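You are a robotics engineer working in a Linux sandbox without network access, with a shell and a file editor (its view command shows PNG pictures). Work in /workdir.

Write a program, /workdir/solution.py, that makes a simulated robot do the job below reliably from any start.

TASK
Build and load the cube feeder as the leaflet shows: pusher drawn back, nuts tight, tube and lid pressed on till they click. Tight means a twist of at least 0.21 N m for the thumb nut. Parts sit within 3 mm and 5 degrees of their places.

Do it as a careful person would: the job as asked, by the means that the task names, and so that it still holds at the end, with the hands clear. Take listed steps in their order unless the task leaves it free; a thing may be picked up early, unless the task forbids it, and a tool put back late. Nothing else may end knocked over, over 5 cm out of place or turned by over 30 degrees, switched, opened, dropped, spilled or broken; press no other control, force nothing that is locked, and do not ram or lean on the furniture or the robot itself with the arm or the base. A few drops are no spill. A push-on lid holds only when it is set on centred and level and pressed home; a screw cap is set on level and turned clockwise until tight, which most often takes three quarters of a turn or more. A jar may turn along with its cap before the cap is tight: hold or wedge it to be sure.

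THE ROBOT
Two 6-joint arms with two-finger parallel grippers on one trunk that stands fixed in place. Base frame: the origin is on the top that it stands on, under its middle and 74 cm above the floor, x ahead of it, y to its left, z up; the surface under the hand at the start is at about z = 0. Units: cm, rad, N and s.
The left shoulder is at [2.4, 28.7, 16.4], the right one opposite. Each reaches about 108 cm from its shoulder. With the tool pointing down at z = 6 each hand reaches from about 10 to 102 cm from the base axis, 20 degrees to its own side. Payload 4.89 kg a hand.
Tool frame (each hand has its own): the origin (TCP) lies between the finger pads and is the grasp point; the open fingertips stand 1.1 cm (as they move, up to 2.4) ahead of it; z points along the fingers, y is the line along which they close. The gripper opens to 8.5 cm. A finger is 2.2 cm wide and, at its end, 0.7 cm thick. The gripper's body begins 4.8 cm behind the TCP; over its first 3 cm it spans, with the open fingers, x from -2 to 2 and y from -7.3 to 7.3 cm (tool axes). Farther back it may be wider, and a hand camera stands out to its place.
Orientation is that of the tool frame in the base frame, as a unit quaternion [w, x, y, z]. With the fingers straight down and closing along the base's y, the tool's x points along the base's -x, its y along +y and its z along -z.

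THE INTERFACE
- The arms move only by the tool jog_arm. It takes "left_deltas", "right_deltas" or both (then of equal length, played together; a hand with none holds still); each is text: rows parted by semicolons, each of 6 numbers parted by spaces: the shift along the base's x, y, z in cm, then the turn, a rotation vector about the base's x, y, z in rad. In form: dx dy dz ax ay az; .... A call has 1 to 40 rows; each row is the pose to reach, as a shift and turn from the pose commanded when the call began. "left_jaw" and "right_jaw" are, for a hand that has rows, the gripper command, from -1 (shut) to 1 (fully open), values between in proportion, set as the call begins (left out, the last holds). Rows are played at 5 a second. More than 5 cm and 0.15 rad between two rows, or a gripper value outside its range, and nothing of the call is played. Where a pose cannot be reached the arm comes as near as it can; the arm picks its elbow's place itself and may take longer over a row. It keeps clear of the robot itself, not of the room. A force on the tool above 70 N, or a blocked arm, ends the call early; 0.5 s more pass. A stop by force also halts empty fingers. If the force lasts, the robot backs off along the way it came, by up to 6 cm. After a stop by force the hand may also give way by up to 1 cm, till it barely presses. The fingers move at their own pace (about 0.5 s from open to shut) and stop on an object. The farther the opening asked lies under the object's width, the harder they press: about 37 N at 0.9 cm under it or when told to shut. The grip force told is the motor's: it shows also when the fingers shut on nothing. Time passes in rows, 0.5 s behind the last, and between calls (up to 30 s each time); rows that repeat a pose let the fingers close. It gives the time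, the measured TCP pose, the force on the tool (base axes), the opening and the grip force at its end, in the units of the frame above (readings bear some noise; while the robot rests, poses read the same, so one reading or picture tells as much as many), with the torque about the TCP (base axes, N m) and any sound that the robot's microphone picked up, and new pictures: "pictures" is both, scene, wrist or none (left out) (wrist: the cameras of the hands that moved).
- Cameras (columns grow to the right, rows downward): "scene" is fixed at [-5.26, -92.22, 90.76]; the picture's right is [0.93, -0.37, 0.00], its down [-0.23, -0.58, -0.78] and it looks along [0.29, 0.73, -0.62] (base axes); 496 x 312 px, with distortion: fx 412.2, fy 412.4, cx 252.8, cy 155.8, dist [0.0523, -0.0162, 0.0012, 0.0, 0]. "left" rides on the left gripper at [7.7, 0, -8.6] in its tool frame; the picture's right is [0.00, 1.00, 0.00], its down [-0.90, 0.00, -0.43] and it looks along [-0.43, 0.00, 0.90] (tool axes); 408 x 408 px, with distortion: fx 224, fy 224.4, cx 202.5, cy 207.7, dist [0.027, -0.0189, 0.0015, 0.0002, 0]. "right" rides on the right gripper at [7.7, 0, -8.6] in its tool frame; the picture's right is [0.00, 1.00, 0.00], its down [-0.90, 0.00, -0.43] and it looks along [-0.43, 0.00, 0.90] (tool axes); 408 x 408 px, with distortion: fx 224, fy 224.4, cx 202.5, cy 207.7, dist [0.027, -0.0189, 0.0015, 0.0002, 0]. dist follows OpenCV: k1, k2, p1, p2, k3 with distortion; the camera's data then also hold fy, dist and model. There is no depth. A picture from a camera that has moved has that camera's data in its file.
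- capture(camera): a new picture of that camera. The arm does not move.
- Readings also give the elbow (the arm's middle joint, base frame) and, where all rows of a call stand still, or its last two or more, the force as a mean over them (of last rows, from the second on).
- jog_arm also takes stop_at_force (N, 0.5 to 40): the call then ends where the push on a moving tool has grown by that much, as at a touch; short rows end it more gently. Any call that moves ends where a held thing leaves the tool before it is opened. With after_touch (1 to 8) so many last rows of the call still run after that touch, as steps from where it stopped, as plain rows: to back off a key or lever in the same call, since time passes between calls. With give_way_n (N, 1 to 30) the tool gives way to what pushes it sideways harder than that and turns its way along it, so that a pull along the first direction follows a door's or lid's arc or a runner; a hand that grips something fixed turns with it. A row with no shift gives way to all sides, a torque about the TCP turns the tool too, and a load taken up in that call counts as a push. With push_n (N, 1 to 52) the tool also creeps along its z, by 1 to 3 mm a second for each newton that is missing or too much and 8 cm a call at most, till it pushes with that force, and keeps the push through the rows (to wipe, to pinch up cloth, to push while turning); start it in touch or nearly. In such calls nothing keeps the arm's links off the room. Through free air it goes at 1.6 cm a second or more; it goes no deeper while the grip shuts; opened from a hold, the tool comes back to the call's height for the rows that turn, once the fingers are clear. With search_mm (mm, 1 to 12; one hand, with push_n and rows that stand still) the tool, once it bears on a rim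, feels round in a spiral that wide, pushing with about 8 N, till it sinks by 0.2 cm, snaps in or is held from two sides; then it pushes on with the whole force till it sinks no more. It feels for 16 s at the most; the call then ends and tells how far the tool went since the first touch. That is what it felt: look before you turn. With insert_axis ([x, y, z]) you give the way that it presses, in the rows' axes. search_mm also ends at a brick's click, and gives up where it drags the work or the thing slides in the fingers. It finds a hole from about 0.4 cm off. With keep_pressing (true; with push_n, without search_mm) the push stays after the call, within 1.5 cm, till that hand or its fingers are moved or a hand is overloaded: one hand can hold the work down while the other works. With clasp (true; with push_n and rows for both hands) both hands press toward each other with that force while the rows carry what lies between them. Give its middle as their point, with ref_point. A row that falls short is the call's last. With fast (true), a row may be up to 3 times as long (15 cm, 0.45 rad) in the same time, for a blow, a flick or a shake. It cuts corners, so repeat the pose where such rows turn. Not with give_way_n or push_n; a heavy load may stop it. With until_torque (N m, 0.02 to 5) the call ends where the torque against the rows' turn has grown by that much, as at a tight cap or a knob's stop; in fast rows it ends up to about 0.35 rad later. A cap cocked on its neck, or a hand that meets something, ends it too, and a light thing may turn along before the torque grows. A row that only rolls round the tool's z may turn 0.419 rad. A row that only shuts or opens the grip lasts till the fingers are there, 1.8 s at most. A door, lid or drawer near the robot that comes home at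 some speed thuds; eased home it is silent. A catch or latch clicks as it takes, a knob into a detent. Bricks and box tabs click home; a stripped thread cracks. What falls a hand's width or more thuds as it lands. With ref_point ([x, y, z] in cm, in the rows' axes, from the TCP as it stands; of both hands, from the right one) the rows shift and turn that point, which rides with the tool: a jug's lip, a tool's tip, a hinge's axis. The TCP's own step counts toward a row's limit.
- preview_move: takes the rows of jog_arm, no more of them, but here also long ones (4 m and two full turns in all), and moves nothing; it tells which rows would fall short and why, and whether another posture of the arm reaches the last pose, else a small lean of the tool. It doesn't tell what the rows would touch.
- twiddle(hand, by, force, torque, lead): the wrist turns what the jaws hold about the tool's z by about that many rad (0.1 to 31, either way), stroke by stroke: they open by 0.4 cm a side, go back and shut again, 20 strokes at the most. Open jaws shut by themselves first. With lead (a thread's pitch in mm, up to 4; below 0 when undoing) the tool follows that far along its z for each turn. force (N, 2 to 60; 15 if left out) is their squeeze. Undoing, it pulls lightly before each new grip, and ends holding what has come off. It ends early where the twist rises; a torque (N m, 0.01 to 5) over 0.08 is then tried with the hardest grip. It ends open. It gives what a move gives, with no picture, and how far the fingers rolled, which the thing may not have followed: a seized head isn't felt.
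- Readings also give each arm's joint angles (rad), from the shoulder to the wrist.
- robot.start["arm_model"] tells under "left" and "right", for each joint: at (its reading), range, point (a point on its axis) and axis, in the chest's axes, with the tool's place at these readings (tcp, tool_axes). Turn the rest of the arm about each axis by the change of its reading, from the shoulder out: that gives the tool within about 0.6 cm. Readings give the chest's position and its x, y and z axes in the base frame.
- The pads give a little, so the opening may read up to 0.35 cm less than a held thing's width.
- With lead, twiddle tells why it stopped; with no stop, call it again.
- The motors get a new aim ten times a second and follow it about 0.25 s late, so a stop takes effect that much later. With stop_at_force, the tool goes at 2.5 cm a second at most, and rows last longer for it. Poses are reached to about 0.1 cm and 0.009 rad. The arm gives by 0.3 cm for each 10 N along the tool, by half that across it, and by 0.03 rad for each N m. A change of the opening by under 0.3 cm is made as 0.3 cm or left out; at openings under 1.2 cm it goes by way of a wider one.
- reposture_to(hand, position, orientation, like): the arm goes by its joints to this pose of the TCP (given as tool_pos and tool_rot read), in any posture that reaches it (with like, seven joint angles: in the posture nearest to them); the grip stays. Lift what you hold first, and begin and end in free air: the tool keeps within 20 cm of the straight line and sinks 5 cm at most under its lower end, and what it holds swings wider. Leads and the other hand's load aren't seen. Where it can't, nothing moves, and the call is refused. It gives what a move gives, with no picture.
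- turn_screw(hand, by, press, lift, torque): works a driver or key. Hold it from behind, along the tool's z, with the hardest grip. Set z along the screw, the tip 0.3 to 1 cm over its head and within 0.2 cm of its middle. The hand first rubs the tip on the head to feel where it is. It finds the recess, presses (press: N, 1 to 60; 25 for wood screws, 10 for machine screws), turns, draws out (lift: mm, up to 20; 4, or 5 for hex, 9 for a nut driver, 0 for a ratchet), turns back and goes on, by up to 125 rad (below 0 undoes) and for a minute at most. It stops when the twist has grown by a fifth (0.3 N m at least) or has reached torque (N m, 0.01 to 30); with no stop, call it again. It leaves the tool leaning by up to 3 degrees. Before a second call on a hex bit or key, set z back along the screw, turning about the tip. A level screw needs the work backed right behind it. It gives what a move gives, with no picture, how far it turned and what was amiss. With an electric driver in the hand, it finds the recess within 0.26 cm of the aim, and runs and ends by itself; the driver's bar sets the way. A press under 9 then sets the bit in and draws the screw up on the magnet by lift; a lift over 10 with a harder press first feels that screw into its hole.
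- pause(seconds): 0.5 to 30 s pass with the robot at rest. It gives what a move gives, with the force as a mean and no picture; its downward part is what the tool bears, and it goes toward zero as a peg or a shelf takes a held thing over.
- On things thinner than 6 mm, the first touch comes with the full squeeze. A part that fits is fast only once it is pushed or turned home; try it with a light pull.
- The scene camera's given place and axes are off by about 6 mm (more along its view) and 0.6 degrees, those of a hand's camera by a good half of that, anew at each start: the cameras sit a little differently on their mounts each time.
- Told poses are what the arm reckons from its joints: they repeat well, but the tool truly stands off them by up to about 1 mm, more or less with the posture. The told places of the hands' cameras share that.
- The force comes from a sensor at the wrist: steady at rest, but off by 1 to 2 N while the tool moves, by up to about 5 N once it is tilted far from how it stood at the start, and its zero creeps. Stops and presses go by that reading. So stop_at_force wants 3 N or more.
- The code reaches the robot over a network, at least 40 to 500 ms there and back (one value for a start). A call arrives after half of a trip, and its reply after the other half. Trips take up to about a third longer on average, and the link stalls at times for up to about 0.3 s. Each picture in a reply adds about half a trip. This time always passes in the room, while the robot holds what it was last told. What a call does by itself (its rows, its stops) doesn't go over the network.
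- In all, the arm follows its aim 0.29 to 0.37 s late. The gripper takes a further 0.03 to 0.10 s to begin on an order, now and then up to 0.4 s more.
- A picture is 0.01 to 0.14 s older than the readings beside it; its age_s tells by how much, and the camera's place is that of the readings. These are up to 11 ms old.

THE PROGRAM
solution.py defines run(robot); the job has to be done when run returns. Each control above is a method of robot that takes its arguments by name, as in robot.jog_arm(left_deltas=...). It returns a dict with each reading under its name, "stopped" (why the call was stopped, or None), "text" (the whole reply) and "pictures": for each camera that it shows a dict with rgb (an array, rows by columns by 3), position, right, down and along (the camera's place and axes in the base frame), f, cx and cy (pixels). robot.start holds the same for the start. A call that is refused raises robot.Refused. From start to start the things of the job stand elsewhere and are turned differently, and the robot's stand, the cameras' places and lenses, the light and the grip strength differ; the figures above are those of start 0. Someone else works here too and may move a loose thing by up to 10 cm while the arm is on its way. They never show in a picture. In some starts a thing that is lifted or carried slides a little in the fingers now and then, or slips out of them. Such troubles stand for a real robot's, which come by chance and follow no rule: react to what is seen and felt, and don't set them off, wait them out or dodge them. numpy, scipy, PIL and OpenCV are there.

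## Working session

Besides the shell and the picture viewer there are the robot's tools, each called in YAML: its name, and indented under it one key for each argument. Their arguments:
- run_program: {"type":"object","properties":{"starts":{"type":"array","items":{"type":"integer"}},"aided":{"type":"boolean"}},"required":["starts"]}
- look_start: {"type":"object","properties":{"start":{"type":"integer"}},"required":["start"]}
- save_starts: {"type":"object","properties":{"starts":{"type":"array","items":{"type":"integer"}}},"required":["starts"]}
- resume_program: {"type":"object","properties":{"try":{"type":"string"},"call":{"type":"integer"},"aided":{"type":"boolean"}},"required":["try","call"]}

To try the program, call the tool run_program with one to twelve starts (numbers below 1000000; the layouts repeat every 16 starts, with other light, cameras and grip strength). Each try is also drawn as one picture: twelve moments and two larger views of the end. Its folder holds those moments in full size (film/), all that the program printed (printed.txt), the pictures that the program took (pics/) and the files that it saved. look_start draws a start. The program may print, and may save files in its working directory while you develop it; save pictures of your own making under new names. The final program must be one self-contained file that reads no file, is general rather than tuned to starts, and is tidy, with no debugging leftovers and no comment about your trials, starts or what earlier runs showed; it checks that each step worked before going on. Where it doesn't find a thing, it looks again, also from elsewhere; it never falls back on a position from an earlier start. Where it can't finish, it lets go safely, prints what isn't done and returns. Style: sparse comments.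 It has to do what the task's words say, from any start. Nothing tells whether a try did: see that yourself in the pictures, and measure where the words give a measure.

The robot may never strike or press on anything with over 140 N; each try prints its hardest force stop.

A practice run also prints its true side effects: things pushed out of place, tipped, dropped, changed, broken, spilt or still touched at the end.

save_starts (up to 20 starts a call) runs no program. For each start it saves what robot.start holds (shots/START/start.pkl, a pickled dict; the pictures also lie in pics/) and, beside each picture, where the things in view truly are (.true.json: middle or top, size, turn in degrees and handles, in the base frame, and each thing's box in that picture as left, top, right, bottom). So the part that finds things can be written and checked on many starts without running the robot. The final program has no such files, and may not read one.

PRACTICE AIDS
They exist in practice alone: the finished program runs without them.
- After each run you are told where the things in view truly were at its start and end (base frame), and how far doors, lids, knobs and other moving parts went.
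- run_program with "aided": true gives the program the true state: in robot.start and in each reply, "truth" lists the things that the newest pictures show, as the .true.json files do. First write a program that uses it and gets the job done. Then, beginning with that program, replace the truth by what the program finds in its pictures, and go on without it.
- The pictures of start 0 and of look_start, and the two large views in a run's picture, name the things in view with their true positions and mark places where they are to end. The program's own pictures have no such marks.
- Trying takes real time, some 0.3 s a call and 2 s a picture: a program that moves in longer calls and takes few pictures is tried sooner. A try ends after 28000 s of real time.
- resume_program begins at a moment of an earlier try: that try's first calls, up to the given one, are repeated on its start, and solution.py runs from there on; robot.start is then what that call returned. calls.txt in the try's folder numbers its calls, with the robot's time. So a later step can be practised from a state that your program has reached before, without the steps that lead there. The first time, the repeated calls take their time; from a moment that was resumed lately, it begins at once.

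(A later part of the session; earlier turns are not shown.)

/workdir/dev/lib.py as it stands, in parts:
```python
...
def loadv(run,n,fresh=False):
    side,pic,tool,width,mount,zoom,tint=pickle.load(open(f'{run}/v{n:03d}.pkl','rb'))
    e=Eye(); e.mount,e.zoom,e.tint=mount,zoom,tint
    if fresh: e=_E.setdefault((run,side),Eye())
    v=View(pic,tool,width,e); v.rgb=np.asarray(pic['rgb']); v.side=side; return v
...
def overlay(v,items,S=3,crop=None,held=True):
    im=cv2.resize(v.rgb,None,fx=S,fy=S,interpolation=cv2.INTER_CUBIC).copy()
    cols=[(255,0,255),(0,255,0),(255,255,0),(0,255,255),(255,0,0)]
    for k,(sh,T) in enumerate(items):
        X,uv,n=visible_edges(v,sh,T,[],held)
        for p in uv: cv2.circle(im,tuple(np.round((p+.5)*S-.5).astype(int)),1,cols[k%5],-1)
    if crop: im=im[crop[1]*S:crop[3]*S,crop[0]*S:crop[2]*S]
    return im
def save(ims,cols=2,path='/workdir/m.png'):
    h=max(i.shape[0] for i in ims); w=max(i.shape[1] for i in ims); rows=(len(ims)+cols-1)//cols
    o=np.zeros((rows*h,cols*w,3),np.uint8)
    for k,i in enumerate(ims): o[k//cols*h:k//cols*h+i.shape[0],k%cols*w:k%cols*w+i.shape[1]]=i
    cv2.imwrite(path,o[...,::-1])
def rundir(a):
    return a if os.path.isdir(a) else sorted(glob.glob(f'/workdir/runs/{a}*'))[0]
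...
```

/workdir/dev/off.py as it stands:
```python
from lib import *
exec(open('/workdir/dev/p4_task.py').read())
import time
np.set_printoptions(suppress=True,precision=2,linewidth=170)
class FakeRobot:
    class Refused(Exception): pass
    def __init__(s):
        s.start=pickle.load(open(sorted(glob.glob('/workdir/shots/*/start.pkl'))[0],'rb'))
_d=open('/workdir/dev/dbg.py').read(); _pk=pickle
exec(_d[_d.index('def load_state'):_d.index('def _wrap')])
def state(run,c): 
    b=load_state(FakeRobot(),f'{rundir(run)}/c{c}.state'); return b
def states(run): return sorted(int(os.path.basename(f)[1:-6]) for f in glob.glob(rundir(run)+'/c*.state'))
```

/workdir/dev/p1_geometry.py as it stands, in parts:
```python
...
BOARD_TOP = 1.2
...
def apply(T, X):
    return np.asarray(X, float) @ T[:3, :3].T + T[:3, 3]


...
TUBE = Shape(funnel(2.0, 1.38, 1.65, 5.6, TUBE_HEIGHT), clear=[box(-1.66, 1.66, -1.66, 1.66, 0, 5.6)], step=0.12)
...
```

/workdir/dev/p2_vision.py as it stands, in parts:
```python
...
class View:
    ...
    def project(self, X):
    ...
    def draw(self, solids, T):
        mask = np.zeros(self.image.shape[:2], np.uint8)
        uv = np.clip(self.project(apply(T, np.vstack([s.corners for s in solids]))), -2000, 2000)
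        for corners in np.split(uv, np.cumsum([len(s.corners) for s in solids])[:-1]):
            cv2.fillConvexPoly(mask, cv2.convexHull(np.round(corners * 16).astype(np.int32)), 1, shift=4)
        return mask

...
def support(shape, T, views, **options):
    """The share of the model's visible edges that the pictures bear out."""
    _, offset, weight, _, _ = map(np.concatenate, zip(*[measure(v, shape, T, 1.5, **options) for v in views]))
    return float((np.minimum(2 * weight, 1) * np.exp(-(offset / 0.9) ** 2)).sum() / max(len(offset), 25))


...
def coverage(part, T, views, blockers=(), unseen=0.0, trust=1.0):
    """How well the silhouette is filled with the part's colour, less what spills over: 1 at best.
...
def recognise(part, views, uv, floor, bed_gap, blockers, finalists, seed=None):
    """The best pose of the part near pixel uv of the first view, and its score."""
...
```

```bash
cd /workdir/dev && cat p2_vision.py
```

```text
# ---------------------------------------------------------------- pictures

WOOD_TINT = np.array([0.32, -0.33])


class Eye:
    """What has been learnt about a hand camera: its mount error, lens scale and the board's colour in it."""

    def __init__(self):
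        self.mount, self.zoom, self.tint = np.eye(4), 1.0, None


def step_up(x, width):
    return np.clip(0.5 + x / width, 0, 1)


class View:
    def __init__(self, picture, tool, width, eye):
        self.tool, self.width, self.eye = tool, width, eye
        self.lens = [float(picture[k]) for k in ("f", "fy", "cx", "cy")] + list(picture["dist"])
        u, _, vt = np.linalg.svd(np.array([picture["right"], picture["down"], picture["along"]], float).T)
        self.told = pose(picture["position"])
        self.told[:3, :3] = u @ vt
        self.image = cv2.GaussianBlur(np.asarray(picture["rgb"], np.float32), (0, 0), 0.6)
        self.size = np.array(self.image.shape[1::-1])
        self.fingers = finger_solids(width)
        self.free = self._free_pixels()
        self.plate = np.zeros_like(self.free)
        self.masks = self._classify()

    @property
    def camera(self):
        return self.told @ self.eye.mount

    def gradients(self):
        image = cv2.GaussianBlur(self.image, (0, 0), 1.0)
        return cv2.Sobel(image, -1, 1, 0) / 8, cv2.Sobel(image, -1, 0, 1) / 8

    def project(self, X):
        f, fy, cx, cy, k1, k2, p1, p2, k3 = self.lens
        Y = apply(inv(self.camera), np.atleast_2d(X))
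        depth = np.maximum(Y[:, 2], 0.3)
        x, y = Y[:, 0] / depth, Y[:, 1] / depth
        r2 = np.minimum(x * x + y * y, 2.0)
        g = 1 + r2 * (k1 + r2 * (k2 + r2 * k3))
        return np.c_[f * (x * g + 2 * p1 * x * y + p2 * (r2 + 2 * x * x)),
                     fy * (y * g + p1 * (r2 + 2 * y * y) + 2 * p2 * x * y)] * self.eye.zoom + (cx, cy)

    def point_at(self, uv, z):
        f, fy, cx, cy = self.lens[:4]
        K = np.array([[f * self.eye.zoom, 0, cx], [0, fy * self.eye.zoom, cy], [0, 0, 1]])
        xy = cv2.undistortPoints(np.array([[uv]], float), K, np.array(self.lens[4:], float))[0, 0]
        origin, ray = self.camera[:3, 3], self.camera[:3, :3] @ np.r_[xy, 1]
        return origin + ray * (z - origin[2]) / min(ray[2], -0.05)

    def scale_at(self, point):
        return self.lens[0] / max(apply(inv(self.camera), point)[2], 1.0)

    def draw(self, solids, T):
        mask = np.zeros(self.image.shape[:2], np.uint8)
        uv = np.clip(self.project(apply(T, np.vstack([s.corners for s in solids]))), -2000, 2000)
        for corners in np.split(uv, np.cumsum([len(s.corners) for s in solids])[:-1]):
            cv2.fillConvexPoly(mask, cv2.convexHull(np.round(corners * 16).astype(np.int32)), 1, shift=4)
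        return mask

    def lookup(self, mask, uv):
        ij = np.round(uv).astype(int)
        inside = ((ij >= 3) & (ij < self.size - 3)).all(1)
        ij = np.clip(ij, 0, self.size - 1)
        return np.where(inside, mask[ij[:, 1], ij[:, 0]], 0)

    def sees(self, X):
        return self.lookup(self.free, self.project(X)) > 0

    def _free_pixels(self):
        flanks = [box(-1, 1, s * self.width / 2, s * 16, -6, reach_of(self.width) - 4.4) for s in (1, -1)]
        hand = self.draw(self.fingers + flanks, self.tool)
        hand[int(0.92 * self.size[1]):] = 1
        return 1 - cv2.dilate(hand, np.ones((9, 9), np.uint8))

    def _classify(self):
        """Soft masks of the kit's colours, from log colour ratios taken against the board's."""
        logs = np.log(cv2.GaussianBlur(self.image, (0, 0), 0.5) + 4)
        u, v, light = logs[..., 0] - logs[..., 1], logs[..., 2] - logs[..., 1], logs.mean(2)
        usable = (self.free > 0) & (light > 4.0)
        if self.eye.tint is None:
            counts, us, vs = np.histogram2d(u[usable], v[usable], 60, [(-0.6, 0.6), (-0.8, 0.4)])
            counts = cv2.GaussianBlur(counts, (0, 0), 1)
            wood = np.roll(cv2.GaussianBlur(counts, (0, 0), 1), np.round(-WOOD_TINT / 0.02).astype(int), (0, 1))
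            i, j = np.unravel_index((counts * wood).argmax(), counts.shape)
            self.eye.tint = np.array([us[i:i + 2].mean(), vs[j:j + 2].mean()])
        board = usable & (np.hypot(u - self.eye.tint[0], v - self.eye.tint[1]) < 0.05)
        if board.sum() > 8000:
            self.eye.tint = np.array([np.median(u[board]), np.median(v[board])])
        u, v = u - self.eye.tint[0], v - self.eye.tint[1]
        from_wood = np.hypot(u - WOOD_TINT[0], v - WOOD_TINT[1])
        ground = board | (usable & (from_wood < 0.1))
        light = light - (np.median(light[ground]) if ground.sum() > 500 else 5.0)
        around = cv2.morphologyEx(np.minimum(light, 0.05), cv2.MORPH_CLOSE, np.ones((61, 61), np.uint8))
        shade = np.maximum(around, -0.3) - light
        shadow = np.interp(u, (-0.2, 0.14, 0.19, 0.27), (0.94, 0.26, 0.3, 1.0))  # how dark the ground gets in that hue
        dull = step_up(v + 0.38, 0.08) * step_up(0.16 - v, 0.08) * step_up(u + 0.12, 0.08) * step_up(0.36 - u, 0.08)
        grey = dull * step_up(v + 0.2, 0.08)
        masks = {
            "blue": step_up(v - 0.14, 0.1),
            "green": step_up(-u - 0.17, 0.15) * step_up(-v - 0.14, 0.1),
            "red": step_up(u - 0.58, 0.2) * step_up(v + 0.42, 0.1),
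            "yellow": step_up(-v - 0.62, 0.15) * step_up(0.45 - u, 0.06) * step_up(u + 0.05, 0.1),
            "orange": step_up(-v - 0.54, 0.12) * step_up(u - 0.37, 0.06),
            "dark": np.maximum(grey * step_up(shade - shadow, 0.15), dull * step_up(shade - 1.25, 0.3)),
            "white": grey * step_up(u - 0.06, 0.04) * step_up(light + 0.12, 0.15),
            "board": step_up(0.075 - np.hypot(u, v), 0.04) * step_up(0.6 - shade, 0.15),
            "wood": step_up(0.15 - from_wood, 0.05)}
        return {name: mask.astype(np.float32) for name, mask in masks.items()}

    def mark_plate(self, assembly):
        """Notes where the base's dark plate shows: a dark part on it is known only by its edges."""
        self.plate = self.draw(BASE.solids[:1], assembly[0][1])
        for shape, T in assembly[1:]:
            self.plate &= 1 - self.draw(shape.solids, T)

    def alike(self, colour):
        """Where the background has this colour, too."""
        return self.plate * (colour == "dark")


# ---------------------------------------------------------------- model fitting

def visible_edges(view, shape, T, blockers, held):
    """The model's edge points that show in this view, with their pixels and their normals there."""
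    X, eye = apply(T, shape.points), view.camera[:3, 3]
    uv = view.project(X)
    keep = np.flatnonzero(view.lookup(np.ones_like(view.free) if held else view.free, uv))
    own_eye = apply(inv(T), eye)
    P = shape.points[keep]
    ray = (P - own_eye) / np.linalg.norm(P - own_eye, axis=1)[:, None]
    hidden = shape.blocks(P, own_eye) | (shape.smooth[keep] & (shape.distance(P + 0.03 * ray, True) < 0))
    keep = keep[~hidden]
    for other, place in blockers:
        back = inv(place)
        keep = keep[~other.blocks(apply(back, X[keep]), apply(back, eye), 0.1)]
    if held:
        back = inv(view.tool)
        for finger in view.fingers:
            keep = keep[~finger.blocks(apply(back, X[keep]), apply(back, eye), 0.1)]
    along = view.project(X[keep] + 0.02 * shape.tangents[keep] @ T[:3, :3].T) - uv[keep]
    length = np.linalg.norm(along, axis=1)
    long = length > 0.006 * view.scale_at(T[:3, 3])
    normals = np.c_[-along[long, 1], along[long, 0]] / length[long, None]
    return X[keep[long]], uv[keep[long]], normals


def nearest_edges(image, uv, normals, reach, falling):
    """Offset and strength of the best step in the image along each normal."""
    s = np.arange(-reach - 1, reach + 1.01, 0.25)
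    tangents = normals[:, ::-1] * (-1, 1)
    line = uv[:, None] + s[None, :, None] * normals[:, None]
    profile = sum(cv2.remap(image, (line + k * tangents[:, None]).astype(np.float32), None, cv2.INTER_CUBIC,
                            borderMode=cv2.BORDER_REPLICATE) for k in (-1, 0, 1)) / 3
    change = profile[:, :-4] - profile[:, 4:]
    g = 60 * change if falling else np.linalg.norm(change, axis=2)
    s = s[2:-2]
    peak = (g[:, 1:-1] >= g[:, :-2]) & (g[:, 1:-1] > g[:, 2:])
    merit = np.where(peak, np.sqrt(np.maximum(g[:, 1:-1], 0)) * np.exp(-(s[1:-1] / reach) ** 2), 0)
    i, j = np.arange(len(uv)), merit.argmax(1) + 1
    a, b, c = g[i, j - 1], g[i, j], g[i, j + 1]
    offset = s[j] + 0.125 * np.clip((a - c) / np.minimum(a - 2 * b + c, -1e-6), -1, 1)
    return offset, np.where(merit.max(1) > 0, b, 0)


def measure(view, shape, T, reach, colour=None, blockers=(), held=False):
    """Edge offsets in pixels, their weights, and how they change with the point's place.

    With a colour, only the outline is matched, to that colour's mask."""
    X, uv, normals = visible_edges(view, shape, T, blockers, held)
    if colour and len(X):
        mask = view.draw(shape.solids, T)
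        side = view.lookup(mask, uv - 1.5 * normals).astype(int) - view.lookup(mask, uv + 1.5 * normals)
        keep = (side != 0) & (view.lookup(view.alike(colour), uv) == 0)
        X, uv, normals = X[keep], uv[keep], (normals * side[:, None])[keep]
    if not len(X):
        return X, np.zeros(0), np.zeros(0), np.zeros((0, 3)), np.zeros(0)
    offset, strength = nearest_edges(view.masks[colour] if colour else view.image, uv, normals, reach, bool(colour))
    Y = apply(inv(view.camera), X)
    radial = (normals * Y[:, :2]).sum(1) / Y[:, 2]
    slope = (np.c_[normals, -radial] * (view.lens[0] / Y[:, 2:])) @ view.camera[:3, :3].T
    return X, offset, np.clip((strength - 3) / 10, 0, 1), slope, radial * view.lens[0]


def robust_step(J, offset, weight, reach, prior, pull):
    """Least squares that discounts stray edges. The prior is a weight matrix that draws the step to pull."""
    step = np.zeros(J.shape[1])
    for scale in (reach, 0.5 * reach, 0.3 * reach, 0.3 * reach):
        w = weight / (1 + ((offset - J @ step) / scale) ** 2)
        step = np.linalg.solve(J.T @ (J * w[:, None]) + prior, J.T @ (w * offset) + prior @ pull)
    return step


def nudged(T, pivot, step):
    return pose(pivot + step[:3], step[3:6]) @ pose(-pivot) @ T


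LOOSE = (3, 3, 1, 0.4, 0.4, 1)
FLAT = (3, 3, 0.004, 0.0003, 0.0003, 1)


def align(shape, T, views, reaches, spread=LOOSE, anchor=None, axes=np.eye(3), **options):
    """Moves the model onto the pictures' edges, held near anchor by spread (shifts, turns) along axes."""
    anchor = T if anchor is None else anchor
    A = np.kron(np.eye(2), axes)
    prior = A @ np.diag(1 / np.square(spread)) @ A.T
    for reach in reaches:
        pivot = apply(T, shape.middle)
        X, offset, weight, slope, _ = map(np.concatenate, zip(*[measure(v, shape, T, reach, **options) for v in views]))
        J = np.c_[slope, np.cross(X - pivot, slope)]
        pull = np.r_[apply(anchor, shape.middle) - pivot, turn_between(T, anchor)]
        T = nudged(T, pivot, robust_step(J, offset, weight, reach, prior, pull))
    return T


def support(shape, T, views, **options):
    """The share of the model's visible edges that the pictures bear out."""
    _, offset, weight, _, _ = map(np.concatenate, zip(*[measure(v, shape, T, 1.5, **options) for v in views]))
    return float((np.minimum(2 * weight, 1) * np.exp(-(offset / 0.9) ** 2)).sum() / max(len(offset), 25))


def stencil(view, shape, T):
    """The model's silhouette and a band around it."""
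    inside = view.draw(shape.solids, T)
    size = 2 * int(np.clip(0.35 * view.scale_at(T[:3, 3]), 2, 6)) + 1
    return inside, cv2.dilate(inside, np.ones((size, size), np.uint8)) - inside


def open_pixels(view, blockers):
    free = view.free
    for other, place in blockers:
        free = free & (1 - view.draw(other.solids, place))
    return free


def coverage(part, T, views, blockers=(), unseen=0.0, trust=1.0):
    """How well the silhouette is filled with the part's colour, less what spills over: 1 at best.

    A background of the same colour is forgiven as far as the pose is trusted."""
    scores = []
    for view in views:
        free, mask = open_pixels(view, blockers) > 0, view.masks[part.colour]
        inside, band = (m > 0 for m in stencil(view, part.shape, T))
        if (inside & free).sum() > max(20, 0.4 * inside.sum()) and (band & free).any():
            spill = mask[band & free] * (1 - trust * view.alike(part.colour)[band & free])
            scores.append(mask[inside & free].mean() - spill.mean())
    return float(np.mean(scores)) if scores else unseen


def rest_at(shape, R, xy, floor):
    middle = apply(R, shape.middle)
    return shifted(R, (xy[0] - middle[0], xy[1] - middle[1], floor - apply(R, shape.corners)[:, 2].min()))


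def slid_by(view, shape, T, pixels):
    centre = apply(T, shape.centre)
    return shifted(T, view.point_at(view.project(centre)[0] + pixels, centre[2]) - centre)


def by_colour(part, poses, views, blockers):
    """The poses, each slid to where its silhouette best matches the part's colour, best first."""
    view, found = views[0], []
    known = open_pixels(view, blockers) > view.alike(part.colour)
    mask = np.pad(np.where(known, view.masks[part.colour], np.float32(0.3)), 60, constant_values=0.3)
    for T in poses:
        inside, band = stencil(view, part.shape, T)
        if inside.sum() < 10:
            continue
        x, y, w, h = cv2.boundingRect(inside + band)
        kernel = (inside / inside.sum() - band / max(band.sum(), 1))[y:y + h, x:x + w].astype(np.float32)
        r = int(min(2 * view.scale_at(T[:3, 3]), 60))
        match = cv2.matchTemplate(mask[y + 60 - r:y + 60 + h + r, x + 60 - r:x + 60 + w + r], kernel, cv2.TM_CCORR)
        _, score, _, best = cv2.minMaxLoc(match)
        found.append((score, slid_by(view, part.shape, T, np.subtract(best, r))))
    found = sorted(found, key=lambda f: -f[0])[:40]
    return [T for _, T in sorted(found, key=lambda f: -f[0] - 2 * coverage(part, f[1], views[1:], blockers))]


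def by_edges(part, poses, views, blockers):
    """The poses, each slid to where most of its edges lie on edges of the pictures, best first."""
    steps = np.array(list(itertools.product(*[np.arange(-2, 2.01, 0.125)] * 2, [0])))
    found = []
    for T in poses:
        score = np.zeros(len(steps))
        for view in views:
            X, uv, normals = visible_edges(view, part.shape, T, blockers, False)
            if len(X) > 25:
                moves = view.project(X.mean(0) + steps) - view.project(X.mean(0))
                score += np.minimum(edge_strength(view, uv[None, ::3] + moves[:, None], normals[::3]), 2.2).mean(1)
        found.append((score.max(), shifted(T, steps[score.argmax()])))
    return [T for _, T in sorted(found, key=lambda f: -f[0])]


def recognise(part, views, uv, floor, bed_gap, blockers, finalists, seed=None):
    """The best pose of the part near pixel uv of the first view, and its score."""
    shape, poses, results = part.shape, [], []

    def rated(T, reaches, spread=LOOSE):
        T = part.most_upright(align(shape, T, views, reaches, spread, blockers=blockers))
        gap, edges = bed_gap(apply(T, shape.hull)), support(shape, T, views, blockers=blockers)
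        play = 0.1 + 1.5 / views[0].scale_at(T[:3, 3])
        afloat = max(0, 0.15 * (gap - play - 0.15), -0.6 * (gap + play))
        return (coverage(part, T, views, blockers, trust=edges) + edges) / 2 - afloat - 0.02 * tilt_of(T), T

    for R in part.rests:
        T = rest_at(shape, R, (0, 0), floor)
        centre = apply(T, shape.centre)
        poses.append(shifted(T, views[0].point_at(uv, centre[2]) - centre))
    unknown = views[0].alike(part.colour) & open_pixels(views[0], blockers)
    camouflaged = (views[0].draw(shape.solids, poses[0]) & unknown).sum() > 10
    px = np.clip(0.6 * views[0].scale_at(poses[0][:3, 3]), 4, 10)
    for method in (by_colour, by_edges) if camouflaged else (by_colour,):
        starts = [] if seed is None else [seed]
        for T in method(part, poses, views, blockers):
            if len(starts) < finalists and all(turn_apart(part, T, S) > 0.3 for S in starts):
                starts.append(T)
        for T in starts:
            if method is by_edges or finalists > 3:
                results.append(rated(T, (4, 3, 2.5, 2, 1.5, 1.2)))
            if method is by_colour:
                T = align(shape, T, views, (px, px, 0.7 * px, 0.5 * px, 2.5), colour=part.colour, blockers=blockers)
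                results.append(rated(T, (2.5, 2, 1.5, 1.2)))
    best = max(results, key=lambda r: r[0], default=(0.0, poses[0]))
    if 0.05 < np.sin(tilt_of(best[1])) < 0.3:
        T = best[1]
        axis = np.cross(T[:3, 2], np.sign(T[2, 2]) * UP)
        T = nudged(T, apply(T, shape.middle), np.r_[0, 0, 0, axis])
        for start in (T, shifted(T, -bed_gap(apply(T, shape.hull)) * UP)):
            best = max(best, rated(start, (5, 4, 3, 2, 1.5, 1.2), (3, 3, 0.3, 0.002, 0.002, 1)), key=lambda r: r[0])
    return best


def turn_apart(part, A, B):
    traces = [np.sum((A @ S)[:3, :3] * B[:3, :3]) for S in part.symmetries]
    return float(np.arccos(np.clip((max(traces) - 1) / 2, -1, 1)))


def blobs(view, part, blockers=()):
    """Pixels at the middles of patches of the part's colour that are about its size."""
    mask = ((view.masks[part.colour] > 0.5) & (open_pixels(view, blockers) > view.alike(part.colour))).astype(np.uint8)
    mask = cv2.morphologyEx(mask, cv2.MORPH_OPEN, np.ones((2, 2), np.uint8))
    count, labels, stats, middles = cv2.connectedComponentsWithStats(mask)
    full = PI * part.shape.radius ** 2
    found = []
    for k in range(1, count):
        scale = view.scale_at(view.point_at(middles[k], 2.0))
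        area = stats[k, cv2.CC_STAT_AREA] / scale ** 2
        if 0.06 * full < area < 6 * full:
            found.append(middles[k])
        if 0.9 * full < area < 6 * full:
            pixels = np.argwhere(labels == k)[:, ::-1]
            axis = np.linalg.svd(pixels - middles[k], full_matrices=False)[2][0]
            side = (pixels - middles[k]) @ axis > 0
            found += [pixels[side].mean(0), pixels[~side].mean(0)]
    return found


def edge_strength(view, uv, normals):
    """How strong the picture's edges are along these normals; uv holds one row of pixels for each try."""
    across = sum(cv2.remap(g, uv.astype(np.float32), None, cv2.INTER_LINEAR) * normals[:, k, None]
                 for k, g in enumerate(view.gradients))
    return np.sqrt(np.minimum(np.linalg.norm(across, axis=2), 25))


def best_shift(view, shape, T, reach):
    """The shift in pixels that lays most of the model's edges on edges of the picture."""
    _, uv, normals = visible_edges(view, shape, T, (), False)
    if len(uv) < 25:
        return np.zeros(2)
    shifts = np.array(list(itertools.product(np.arange(-reach, reach + 0.1, 1.0), repeat=2)))
    return shifts[edge_strength(view, uv[None, ::2] + shifts[:, None], normals[::2]).sum(1).argmax()]


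def overlap(shape, grip, width):
    """How far a held part can slide down before it leaves the pads."""
    X = apply(grip, shape.hull)
    touching = (np.abs(X[:, 0]) < 1.2) & (np.abs(X[:, 1]) > width / 2 - 0.4)
    return float(np.clip(reach_of(width) - X[touching, 2].min(initial=9), 0, 3.75))


def slid_poses(view, shape, grip):
    """Where a held part may be if it has slid or swung between the pads: the best match for each swing."""
    depth = overlap(shape, grip, view.width)
    pivot = np.array([0, 0, reach_of(view.width) - min(depth / 2, 1.5)])
    shifts = np.array(list(itertools.product(np.arange(-1, 1.1, 0.125), [0], np.arange(-0.25, depth + 0.1, 0.125))))
    shifts, found = shifts @ view.tool[:3, :3].T, []
    for swing in np.radians(np.arange(-42, 43, 6)):
        T = view.tool @ pose(pivot, (0, swing, 0)) @ pose(-pivot) @ grip
        X, _, normals = visible_edges(view, shape, T, (), True)
        uv = view.project((X[None, ::2] + shifts[:, None]).reshape(-1, 3))
        seen = view.lookup(view.free, uv).reshape(len(shifts), -1)
        strength = (seen * edge_strength(view, uv.reshape(len(shifts), -1, 2), normals[::2])).sum(1) / (seen.sum(1) + 8)
        found.append((strength.max(), shifted(T, shifts[strength.argmax()])))
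    return [T for _, T in sorted(found, key=lambda f: -f[0])[:8]]


def measure_grip(view, part, grip):
    """The held part's pose in the tool, and its score. The grip as taken is kept unless another is clearly better."""
    shape, axes = part.shape, view.tool[:3, :3]

    def fit(T, reaches, spread):
        T = align(shape, T, [view], reaches, spread, axes=axes, held=True)
        return (support(shape, T, [view], held=True) + coverage(part, T, [view], unseen=0.5)) / 2, inv(view.tool) @ T

    kept = fit(view.tool @ grip, (3, 2.5, 2, 1.5, 1.2), (0.004, 0.05, 0.5, 1e-4, 1e-4, 1e-3))
    slid = max((fit(T, (2, 1.5, 1.2), (0.1, 0.03, 0.1, 1e-4, 0.04, 1e-3)) for T in slid_poses(view, shape, grip)),
               key=lambda f: f[0])
    note("in hand", part.name, *[(round(s, 2), (apply(G, shape.middle) - apply(grip, shape.middle)).round(2).tolist(), round(np.degrees(turn_between(grip, G)[1]))) for s, G in (kept, slid)])
    differs = norm(apply(slid[1], shape.middle) - apply(kept[1], shape.middle)) > 0.25 or norm(turn_between(slid[1], kept[1])) > 0.06
    return slid if slid[0] > kept[0] + (0.07 if differs else 0.2) else kept


def face_height(views, T, colour, heights):
    """How far above T two views agree best on a small level patch of this colour, and how well."""
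    patch = np.array(list(itertools.product(*[np.arange(-0.7, 0.71, 0.07)] * 2, [0])))
    matches = []
    for z in heights:
        uvs = [view.project(apply(T, patch + z * UP))[None].astype(np.float32) for view in views]
        a, b = (cv2.remap(view.image, uv, None, cv2.INTER_LINEAR)[0].mean(1) for view, uv in zip(views, uvs))
        share = min(view.lookup(view.masks[colour], uv[0]).mean() for view, uv in zip(views, uvs))
        matches.append((np.corrcoef(a, b)[0, 1] * min(share / 0.12, 1), z))
    return max(matches)


def dimple_offset(views, T):
    """How far along T's x the dimple in a cube's upper face lies, or None where none shows."""
    found = []
    for view in views:
        light = view.image.mean(2)
        for x, y in itertools.product(np.arange(-0.4, 1.1, 0.04), np.arange(-0.3, 0.31, 0.06)):
            ring, core = (cv2.remap(light, view.project(apply(T, circle(x, y, r, 0)))[None].astype(np.float32), None,
                                    cv2.INTER_LINEAR)[0] for r in (0.46, 0.27))
            found.append((np.sort(ring)[:4].mean() / core.mean(), x))
    contrast, x = max(found)
    note("dimple", round(contrast, 2), round(x, 2))
    return x if contrast > 1.15 else None


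def calibrate(eye, shape, T, views, height_spread):
    """Fits the camera's mount and lens scale along with the pose of a thing seen from several sides."""
    anchor = T
    spread = np.r_[3, 3, height_spread, 0.01, 0.01, 1, 0.5, 0.5, 0.7, 0.01, 0.01, 0.01, 0.003]
    for reach in (18, 12, 8, 5, 4, 3, 2, 1.5, 1.2, 1.2):
        pivot, rows = apply(T, shape.middle), []
        for view in views:
            X, offset, weight, slope, radial = measure(view, shape, T, reach)
            if reach > 6:
                offset = visible_edges(view, shape, T, (), False)[2] @ best_shift(view, shape, T, reach)
                weight = np.full(len(X), 0.1)
            own_slope, Y = slope @ view.camera[:3, :3], apply(inv(view.camera), X)
            rows.append((np.c_[slope, np.cross(X - pivot, slope), -own_slope, -np.cross(Y, own_slope), radial],
                         offset, 0.1 * weight))
        pull = np.r_[apply(anchor, shape.middle) - pivot, turn_between(T, anchor),
                     -eye.mount[:3, 3], turn_between(eye.mount, np.eye(4)), 1 - eye.zoom]
        step = robust_step(*map(np.concatenate, zip(*rows)), reach, np.diag(1 / spread ** 2), pull)
        T = nudged(T, pivot, step)
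        eye.mount = eye.mount @ pose(step[6:9], step[9:12])
        eye.zoom += step[12]
    return T


# ---------------------------------------------------------------- maps of the bench

CELL = 0.4
MAP_X, MAP_Y = np.arange(4, 76, CELL), np.arange(-70, 60, CELL)


def cell_point(i, j):
    return np.array([MAP_X[0] + CELL * i, MAP_Y[0] + CELL * j])


def colour_share(views, names, X):
    """The named colours' share at these points, mostly as seen from overhead, and whether each was seen at all."""
    total, weight = np.zeros(len(X)), np.zeros(len(X))
    for view in views:
        uv, rays = view.project(X), view.camera[:3, 3] - X
        w = view.lookup(view.free, uv) * (rays[:, 2] / np.linalg.norm(rays, axis=1)) ** 12
        total += w * view.lookup(sum(view.masks[name] for name in names), uv)
        weight += w
    return (total / np.maximum(weight, 1e-9)).astype(np.float32), weight > 0


def ground_map(views, names, z):
    x, y = np.meshgrid(MAP_X, MAP_Y, indexing="ij")
    return [layer.reshape(x.shape) for layer in colour_share(views, names, np.c_[x.ravel(), y.ravel(), np.full(x.size, z)])]


def largest_patch(share, closing):
    mask = cv2.morphologyEx((share > 0.5).astype(np.uint8), cv2.MORPH_OPEN, np.ones((3, 3), np.uint8))
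    mask = cv2.morphologyEx(mask, cv2.MORPH_CLOSE, np.ones((closing, closing), np.uint8))
    count, labels, stats, _ = cv2.connectedComponentsWithStats(mask)
    if count < 2:
        return np.zeros((0, 2))
    return cell_point(*np.nonzero(labels == 1 + stats[1:, cv2.CC_STAT_AREA].argmax())).T


def find_board(views):
    cells = largest_patch(ground_map(views, ["board"], BOARD_TOP)[0], 9)
    if len(cells) * CELL ** 2 < 600:
        return None
    middle, sides, angle = cv2.minAreaRect(cells.astype(np.float32))
    if abs(max(sides) - BOARD_SIZE[1]) > 5:
        return None
    T = pose((*middle, 0), (0, 0, wrap(np.radians(angle) + (PI / 2 if sides[0] > sides[1] else 0), PI)))
    return align(BOARD, T, views, (7, 5, 4, 3, 2, 1.5), FLAT)


def find_leaflet(views, board):
    """The middle of the leaflet's lower edge, where the bare table ends behind the board; x points behind it."""
    xs, ys = np.arange(BOARD_SIZE[0] / 2 + 0.8, 28, 0.2), np.arange(-36, 36.1, 0.5)
    grid, found = np.array(list(itertools.product(xs, ys, [0]))), []
    for T in (board @ rot_z(a) for a in np.radians(np.arange(-9, 9.1, 1))):
        wood = colour_share(views, ["wood"], apply(T, grid))[0].reshape(len(xs), len(ys))
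        steps = [wood[max(i - 5, 0):i].mean(0) - wood[i:i + 8].mean(0) for i in range(1, len(xs) - 8)]
        spans = np.array([np.convolve(step, np.ones(85) / 85, "valid") for step in steps])
        i, j = np.unravel_index(spans.argmax(), spans.shape)
        found.append((spans[i, j], T @ pose((xs[i + 1], ys[j + 42], 0))))
    score, T = max(found, key=lambda f: f[0])
    return T if score > 0.4 else None


def base_guesses(views):
    """Likely poses of the base, from its dark plate and its light blocks and walls."""
    x, y = np.meshgrid(*[np.arange(-28, 29) * CELL] * 2, indexing="ij")
    layers = [ground_map(views, names, BOARD_TOP + z)[0]
              for names, z in ((["dark"], FLOOR), (["white", "blue"], BLOCK_TOP), (["white"], 1.8))]
    guesses = []
    for yaw in np.radians(np.arange(0, 360, 5)):
        a, b = x * np.cos(yaw) + y * np.sin(yaw), np.abs(y * np.cos(yaw) - x * np.sin(yaw))
        plate, middle = (np.abs(a) < 8.4) & (b < 5.6), np.abs(a - CHUTE_X) < 2.4
        rim = (np.abs(a) < 9.6) & (b < 6.8) & ~plate
        wings = plate & ~middle & (b > 2.3)
        blocks = middle & (b > 1.5) & (b < 5.3)
        walls = ~middle & (np.abs(a + 0.3) < 7.8) & (b < 2.1) & ((b > 1.5) | (np.abs(a + 0.3) > 7.15))
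        pairs = ((wings, rim), (blocks, wings), (walls, wings))
        score = sum(cv2.filter2D(layer, -1, (on / on.sum() - off / off.sum()).astype(np.float32))
                    for layer, (on, off) in zip(layers, pairs))
        i, j = np.unravel_index(score.argmax(), score.shape)
        guesses.append((score[i, j], pose((*cell_point(i, j), BOARD_TOP), (0, 0, yaw))))
    guesses.sort(key=lambda g: -g[0])
    best = [T for score, T in guesses[:2] if score > 0.7]
    return best + [T @ pose((shift, 0, 0)) @ rot_z(PI) for T in best[:1] for shift in (0, 2 * CHUTE_X)]
```

```bash
cd /workdir/dev && grep -n "tube" ../runs/030_start3/log.txt | sed -n 1,32p | cut -c1-170; cat > t2.py <<'E'
from off import *
R=rundir('030_start3'); ims=[]
for n in (94,95,127,128):
    v=loadv(R,n); u=np.clip(v.project((26.1,2.4,4.5))[0].astype(int),70,338); c=(slice(u[1]-70,u[1]+70),slice(u[0]-70,u[0]+70))
    ims.append(cv2.resize(v.rgb[c],None,fx=2.2,fy=2.2,interpolation=cv2.INTER_CUBIC))
for n in (94,95,127,128):
    v=loadv(R,n); u=np.clip(v.project((26.1,2.4,4.5))[0].astype(int),70,338); c=(slice(u[1]-70,u[1]+70),slice(u[0]-70,u[0]+70))
    ims.append(cv2.resize(np.dstack([v.masks['blue'][c]*255]*3).astype(np.uint8),None,fx=2.2,fy=2.2))
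save(ims,4)
E
python3 t2.py; grep -n "TUBE\b" p1_geometry.py p3_motion.py | cut -c1-220
```

```text
7:[c31 v13 66s] sighted tube False [(0.69, [34.5, -23.5, 4.7], 1), (0.19, [29.6, 32.8, 1.8], 79)]
131:[c362 v92 828s] examined tube right 0.8 [ 34.49 -23.4    4.63] [36.5  0.8]
132:[c364 v93 833s] above tube 0.87 [0.02 0.02 0.01] lean 0 depth 0.9 w 4.0
133:[c367 v93 839s] gripped tube 4.0 35.6 [-0.6 -0.3  0. ]
134:[c370 v93 845s] TROUBLE test drop tube [1.9 3.2 8.2]
135:[c376 v95 853s] sighted tube False [(0.55, [26.4, 2.3, 4.6], 172)]
136:[c381 v97 865s] sighted tube True []
137:[c391 v101 884s] sighted tube False [(0.47, [26.2, 2.5, 4.5], 177), (0.43, [26.1, 2.4, 4.3], 178)]
138:[c396 v103 902s] sighted tube True [(0.38, [52.4, -0.3, 6.1], 70), (0.26, [32.4, 2.4, 4.6], 72)]
139:[c406 v107 924s] sighted tube False [(0.35, [51.6, -15.4, 4.0], 52)]
140:[c411 v109 936s] sighted tube True [(0.57, [26.1, 2.5, 4.6], 179), (0.02, [32.8, 3.4, 6.7], 87)]
142:[c414 v110 950s] doubtful tube 0.0
143:[c414 v110 950s] sighted tube False []
144:[c419 v112 962s] sighted tube False []
145:[c423 v114 968s] sighted tube True []
146:[c433 v118 987s] sighted tube False [(0.25, [30.7, 5.3, 3.7], 75), (-1.2, [28.9, 34.1, -0.6], 83)]
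147:[c438 v120 1002s] sighted tube True [(0.45, [25.8, 2.2, 4.4], 111), (0.24, [25.6, 2.0, 4.1], 106)]
148:[c448 v124 1024s] sighted tube False [(0.36, [25.8, 6.6, 3.2], 91)]
149:[c453 v126 1036s] sighted tube True [(0.56, [26.1, 2.5, 4.6], 180), (0.27, [27.4, 2.6, 4.2], 150)]
150:[c458 v128 1051s] examined tube right 0.46 [26.06  2.37  4.58] [ 72.6 178.6]
151:[c458 v128 1051s] TROUBLE the tube is not where it was
152:[c464 v130 1066s] sighted tube False []
153:[c468 v132 1072s] sighted tube True []
154:[c478 v136 1091s] sighted tube False [(0.24, [30.3, 5.8, 4.1], 79), (-1.07, [29.2, 34.0, 0.5], 73)]
155:[c483 v138 1105s] sighted tube True [(0.39, [52.4, -0.3, 6.2], 69), (0.34, [25.9, 2.1, 4.4], 111)]
156:[c493 v142 1127s] sighted tube False [(0.29, [49.7, -15.0, 5.1], 46), (0.24, [26.5, 3.9, 5.1], 158)]
157:[c498 v144 1139s] sighted tube True [(0.16, [27.5, 2.6, 4.1], 149), (0.15, [33.0, 3.8, 5.5], 47)]
158:[c508 v148 1161s] sighted tube False [(-0.13, [29.6, 34.5, 1.6], 72), (-0.61, [25.5, 33.9, 2.3], 161)]
159:[c508 v148 1161s] TROUBLE the tube is nowhere to be seen
160:[c513 v150 1176s] sighted tube False []
161:[c517 v152 1181s] sighted tube True []
162:[c527 v156 1200s] sighted tube False [(0.37, [26.2, 2.5, 4.6], 179), (0.33, [26.1, 2.5, 4.2], 180)]
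p1_geometry.py:226:TUBE = Shape(funnel(2.0, 1.38, 1.65, 5.6, TUBE_HEIGHT), clear=[box(-1.66, 1.66, -1.66, 1.66, 0, 5.6)], step=0.12)
p1_geometry.py:265:        Part("tube", TUBE, "orange", spins(4), [(level, 10, 90), (over, 10, 90), (rot_x(PI / 2 - 0.06), 12, 360)]),
p3_motion.py:340:        TUBE: ((0, 0, 6.1), round_axes(4), 4.0, 0.9),
p3_motion.py:355:        TUBE: [((0, 0, z), axis, w) for axis in (X_AXIS, Y_AXIS) for z, w in ((6.1, 4.0), (3.3, 3.3), (1.2, 3.3))],
```

View /workdir/m.png

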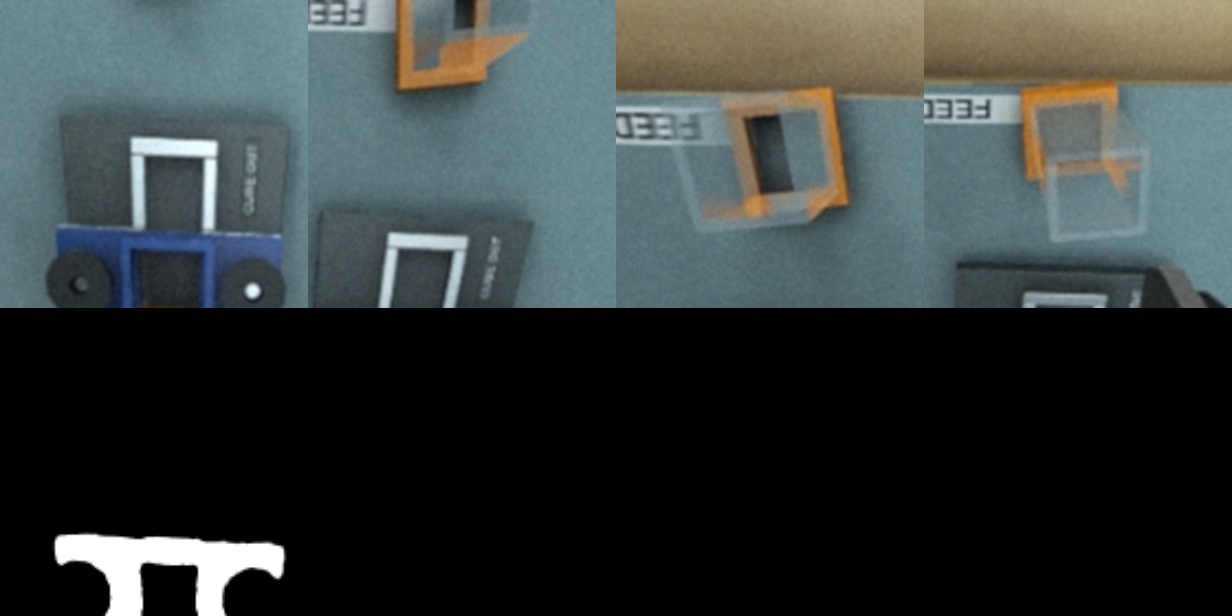

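```bash
cd /workdir/dev && cat > t2.py <<'E'
from off import *
R=rundir('030_start3'); ims=[];ms=[];os_=[]
b=state('030_start3',max(x for x in states('030_start3') if x<458)); part=b.parts['tube']
V=[loadv(R,n) for n in (127,128)]
part.pose=None
s,T=recognise(part,V,V[0].project((26.1,2.4,2))[0],BOARD_TOP,b.bench.bed_gap,[],10)
print(s,apply(T,TUBE.middle))
for n in (95,127,128,126):
    v=loadv(R,n); u=np.clip(v.project((26.1,2.4,3))[0].astype(int),50,358); c=(slice(u[1]-50,u[1]+50),slice(u[0]-50,u[0]+50))
    ims.append(cv2.resize(v.rgb[c],None,fx=3,fy=3,interpolation=cv2.INTER_CUBIC))
    ms.append(cv2.resize(np.dstack([v.masks['orange'][c]*255,v.masks['orange'][c]*255,v.draw(TUBE.solids,T)[c]*200]).astype(np.uint8),None,fx=3,fy=3))
    os_.append(overlay(v,[(TUBE,T)],3,(u[0]-50,u[1]-50,u[0]+50,u[1]+50)))
    print(n,coverage(part,T,[v]),support(TUBE,T,[v]))
save(ims+ms+os_,4)
E
python3 t2.py; sed -n 100,230p p1_geometry.py
```

```text
0.45566181995554533 [26.06  2.37  4.58]
95 0.3863985045701602 0.6182472721431853
127 0.1914636079451777 0.706977205334865
128 0.35531420938812186 0.8099683579643109
126 0.239481003237647 0.5460039109279258

class Solid:
    """A convex outline drawn up from z0 to z1, where it may have become another one with parallel sides."""

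    def __init__(self, outline, z0, z1, top=None):
        self.outline, self.z0, self.z1 = outline, z0, z1
        low = np.c_[outline, np.full(len(outline), z0)]
        high = np.c_[outline if top is None else top, np.full(len(outline), z1)]
        side = np.cross(np.roll(low, -1, 0) - low, high - low)
        side /= np.linalg.norm(side, axis=1)[:, None]
        self.normals = np.r_[side, [UP, -UP]]
        self.offsets = np.r_[(side * low).sum(1), z1, -z0]
        self.corners = np.r_[low, high]

    def distance(self, X):
        return (X @ self.normals.T - self.offsets).max(1)

    def hull(self, step=1.0):
        ring = np.vstack([np.linspace(a, b, int(norm(b - a) / step) + 1, endpoint=False)
                          for a, b in zip(self.outline, np.roll(self.outline, -1, 0))])
        layers = [(ring, z) for z in np.linspace(self.z0, self.z1, int((self.z1 - self.z0) / step) + 2)]
        layers.append(((ring[::2] + ring.mean(0)) / 2, self.z0))
        return np.vstack([np.c_[xy, np.full(len(xy), z)] for xy, z in layers])

    def blocks(self, X, eye, grow):
        a = self.offsets + grow - X @ self.normals.T
        b = (eye - X) @ self.normals.T
        t = a / np.where(np.abs(b) < 1e-9, 1e-9, b)
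        leave = np.where(b > -1e-9, t, 1.0).min(1)
        enter = np.where(b <= -1e-9, t, 0.0).max(1)
        return leave > enter


def box(x0, x1, y0, y1, z0, z1):
    y0, y1 = sorted((y0, y1))
    return Solid(np.array([[x0, y0], [x1, y0], [x1, y1], [x0, y1]], float), z0, z1)


def frame(ax, ay, inner, z0, z1):
    return [box(-ax, ax, inner, ay, z0, z1), box(-ax, ax, -ay, -inner, z0, z1),
            box(inner, ax, -inner, inner, z0, z1), box(-ax, -inner, -inner, inner, z0, z1)]


def funnel(outer, low, high, z0, z1):
    def side(inner, R):
        return np.array([[-outer, -outer], [outer, -outer], [inner, -inner], [-inner, -inner]]) @ R[:2, :2].T

    return [Solid(side(low, R), z0, z1, side(high, R)) for R in spins(4)]


class Shape:
    """Solids with points along their edges. Lines are drawn on top; clear solids hide nothing."""

    def __init__(self, solids, lines=(), clear=(), step=0.16):
        self.solids, self.all_solids = solids, list(solids) + list(clear)
        self.corners = np.vstack([s.corners for s in self.all_solids])
        self.hull = np.vstack([s.hull() for s in self.all_solids])
        self.centre = np.vstack([s.corners for s in solids]).mean(0)
        self.middle = (self.corners.min(0) + self.corners.max(0)) / 2
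        self.radius = np.linalg.norm(self.corners - self.middle, axis=1).max()
        edges = []
        for s in solids:
            n = len(s.outline)
            for i in range(n):
                a, b = s.corners[[i, n + i]], s.corners[[(i + 1) % n, n + (i + 1) % n]]
                edges += [(a[0], b[0], 0), (a[1], b[1], 0), (a[0], a[1], int(n > 4))]
        for loop in lines:
            edges += [(a, b, 2) for a, b in zip(loop, np.roll(loop, -1, 0))]
        points, tangents, kinds = [], [], []
        for a, b, kind in edges:
            n = max(1, int(norm(b - a) / step))
            points.append(a + np.outer((np.arange(n) + 0.5) / n, b - a))
            tangents.append(np.tile((b - a) / norm(b - a), (n, 1)))
            kinds.append(np.full(n, kind))
        P, T, kind = np.vstack(points), np.vstack(tangents), np.concatenate(kinds)
        u = np.cross(T, UP)
        u[np.linalg.norm(u, axis=1) < 0.1] = (1, 0, 0)
        v = np.cross(T, u)
        filled = sum((self.distance(P + 0.02 * (np.cos(a) * u + np.sin(a) * v), True) < 0).astype(int)
                     for a in (np.arange(8) + 0.5) * PI / 4)
        keep = (kind > 0) | ((filled != 4) & (filled < 8))
        self.points, self.tangents, self.smooth = P[keep], T[keep], kind[keep] == 1

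    def distance(self, X, opaque=False):
        return np.min([s.distance(X) for s in (self.solids if opaque else self.all_solids)], axis=0)

    def blocks(self, X, eye, grow=-0.012):
        return np.any([s.blocks(X, eye, grow) for s in self.solids], axis=0)


def circle(x, y, r, z):
    return np.c_[polygon(x, y, r, 14), np.full(14, z)]


# ---------------------------------------------------------------- the kit

CHUTE_X, STUD_Y, STUD_TOP = 1.2, 4.0, 5.25
FLOOR, BLOCK_TOP, DECK, SOCKET_TOP = 1.0, 3.7, 4.5, 5.5
TUBE_HEIGHT, CUBE_SIZE = 6.6, 2.5


def base_shape():
    solids = [box(-8.4, 8.4, -5.6, 5.6, 0.2, FLOOR), box(-8.06, -7.42, -2.1, 2.1, FLOOR, 2.2),
              box(6.86, 7.5, -2.1, 2.1, FLOOR, 1.6)]
    for s in (1, -1):
        solids += [box(-1.2, 3.6, 1.5 * s, 5.3 * s, FLOOR, BLOCK_TOP),
                   box(-7.42, -1.2, 1.5 * s, 2.1 * s, FLOOR, 2.2),
                   box(3.6, 6.86, 1.5 * s, 2.1 * s, FLOOR, 1.6),
                   Solid(polygon(CHUTE_X, STUD_Y * s, 0.33, 10), BLOCK_TOP, STUD_TOP)]
    return Shape(solids, step=0.25)


def cube_shape():
    h = CUBE_SIZE / 2
    a = h - 0.045  # the rounded edges show a little inside the faces
    holes = [np.roll(circle(0, 0, 0.35, s * h), k, 1) + (0, 0, h) for s in (1, -1) for k in range(3)]
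    return Shape([box(-a, a, -a, a, h - a, h + a)], holes, step=0.12)


BASE = base_shape()
CUBE = cube_shape()
PUSHER = Shape([box(-3.5, 3.5, -1.4, 1.4, 0, 2.4), box(-3.5, -1.95, -1.4, 1.4, 2.4, 5.0)])
BRIDGE = Shape(frame(2.4, 5.3, 1.44, 0, 0.8) + frame(2.1, 2.1, 1.71, 0.8, 1.8),
               [circle(0, s * STUD_Y, 0.45, z) for s in (1, -1) for z in (0, 0.8)])
NUT = Shape([Solid(polygon(0, 0, 1.5, 12, 0.5), 0.5, 1.5), Solid(polygon(0, 0, 0.84, 16), 0, 0.5)],
            [circle(0, 0, 0.42, z) for z in (0, 1.5)], step=0.1)
TUBE = Shape(funnel(2.0, 1.38, 1.65, 5.6, TUBE_HEIGHT), clear=[box(-1.66, 1.66, -1.66, 1.66, 0, 5.6)], step=0.12)
LID = Shape([box(-2.33, 2.33, -2.33, 2.33, 0, 1.15), Solid(polygon(0, 0, 0.97, 24), 1.15, 2.42)],
            [box(-2.03, 2.03, -2.03, 2.03, 0, 1).corners[:4]], step=0.12)
BOARD = Shape([box(-BOARD_SIZE[0] / 2, BOARD_SIZE[0] / 2, -BOARD_SIZE[1] / 2, BOARD_SIZE[1] / 2, 0, BOARD_TOP)], step=0.6)
LEAFLET = Shape([Solid(np.array([[-0.2, -1], [20, -1], [14, 27], [13, 27], [-0.2, 0.5]]), -22, 22)], step=9)
```

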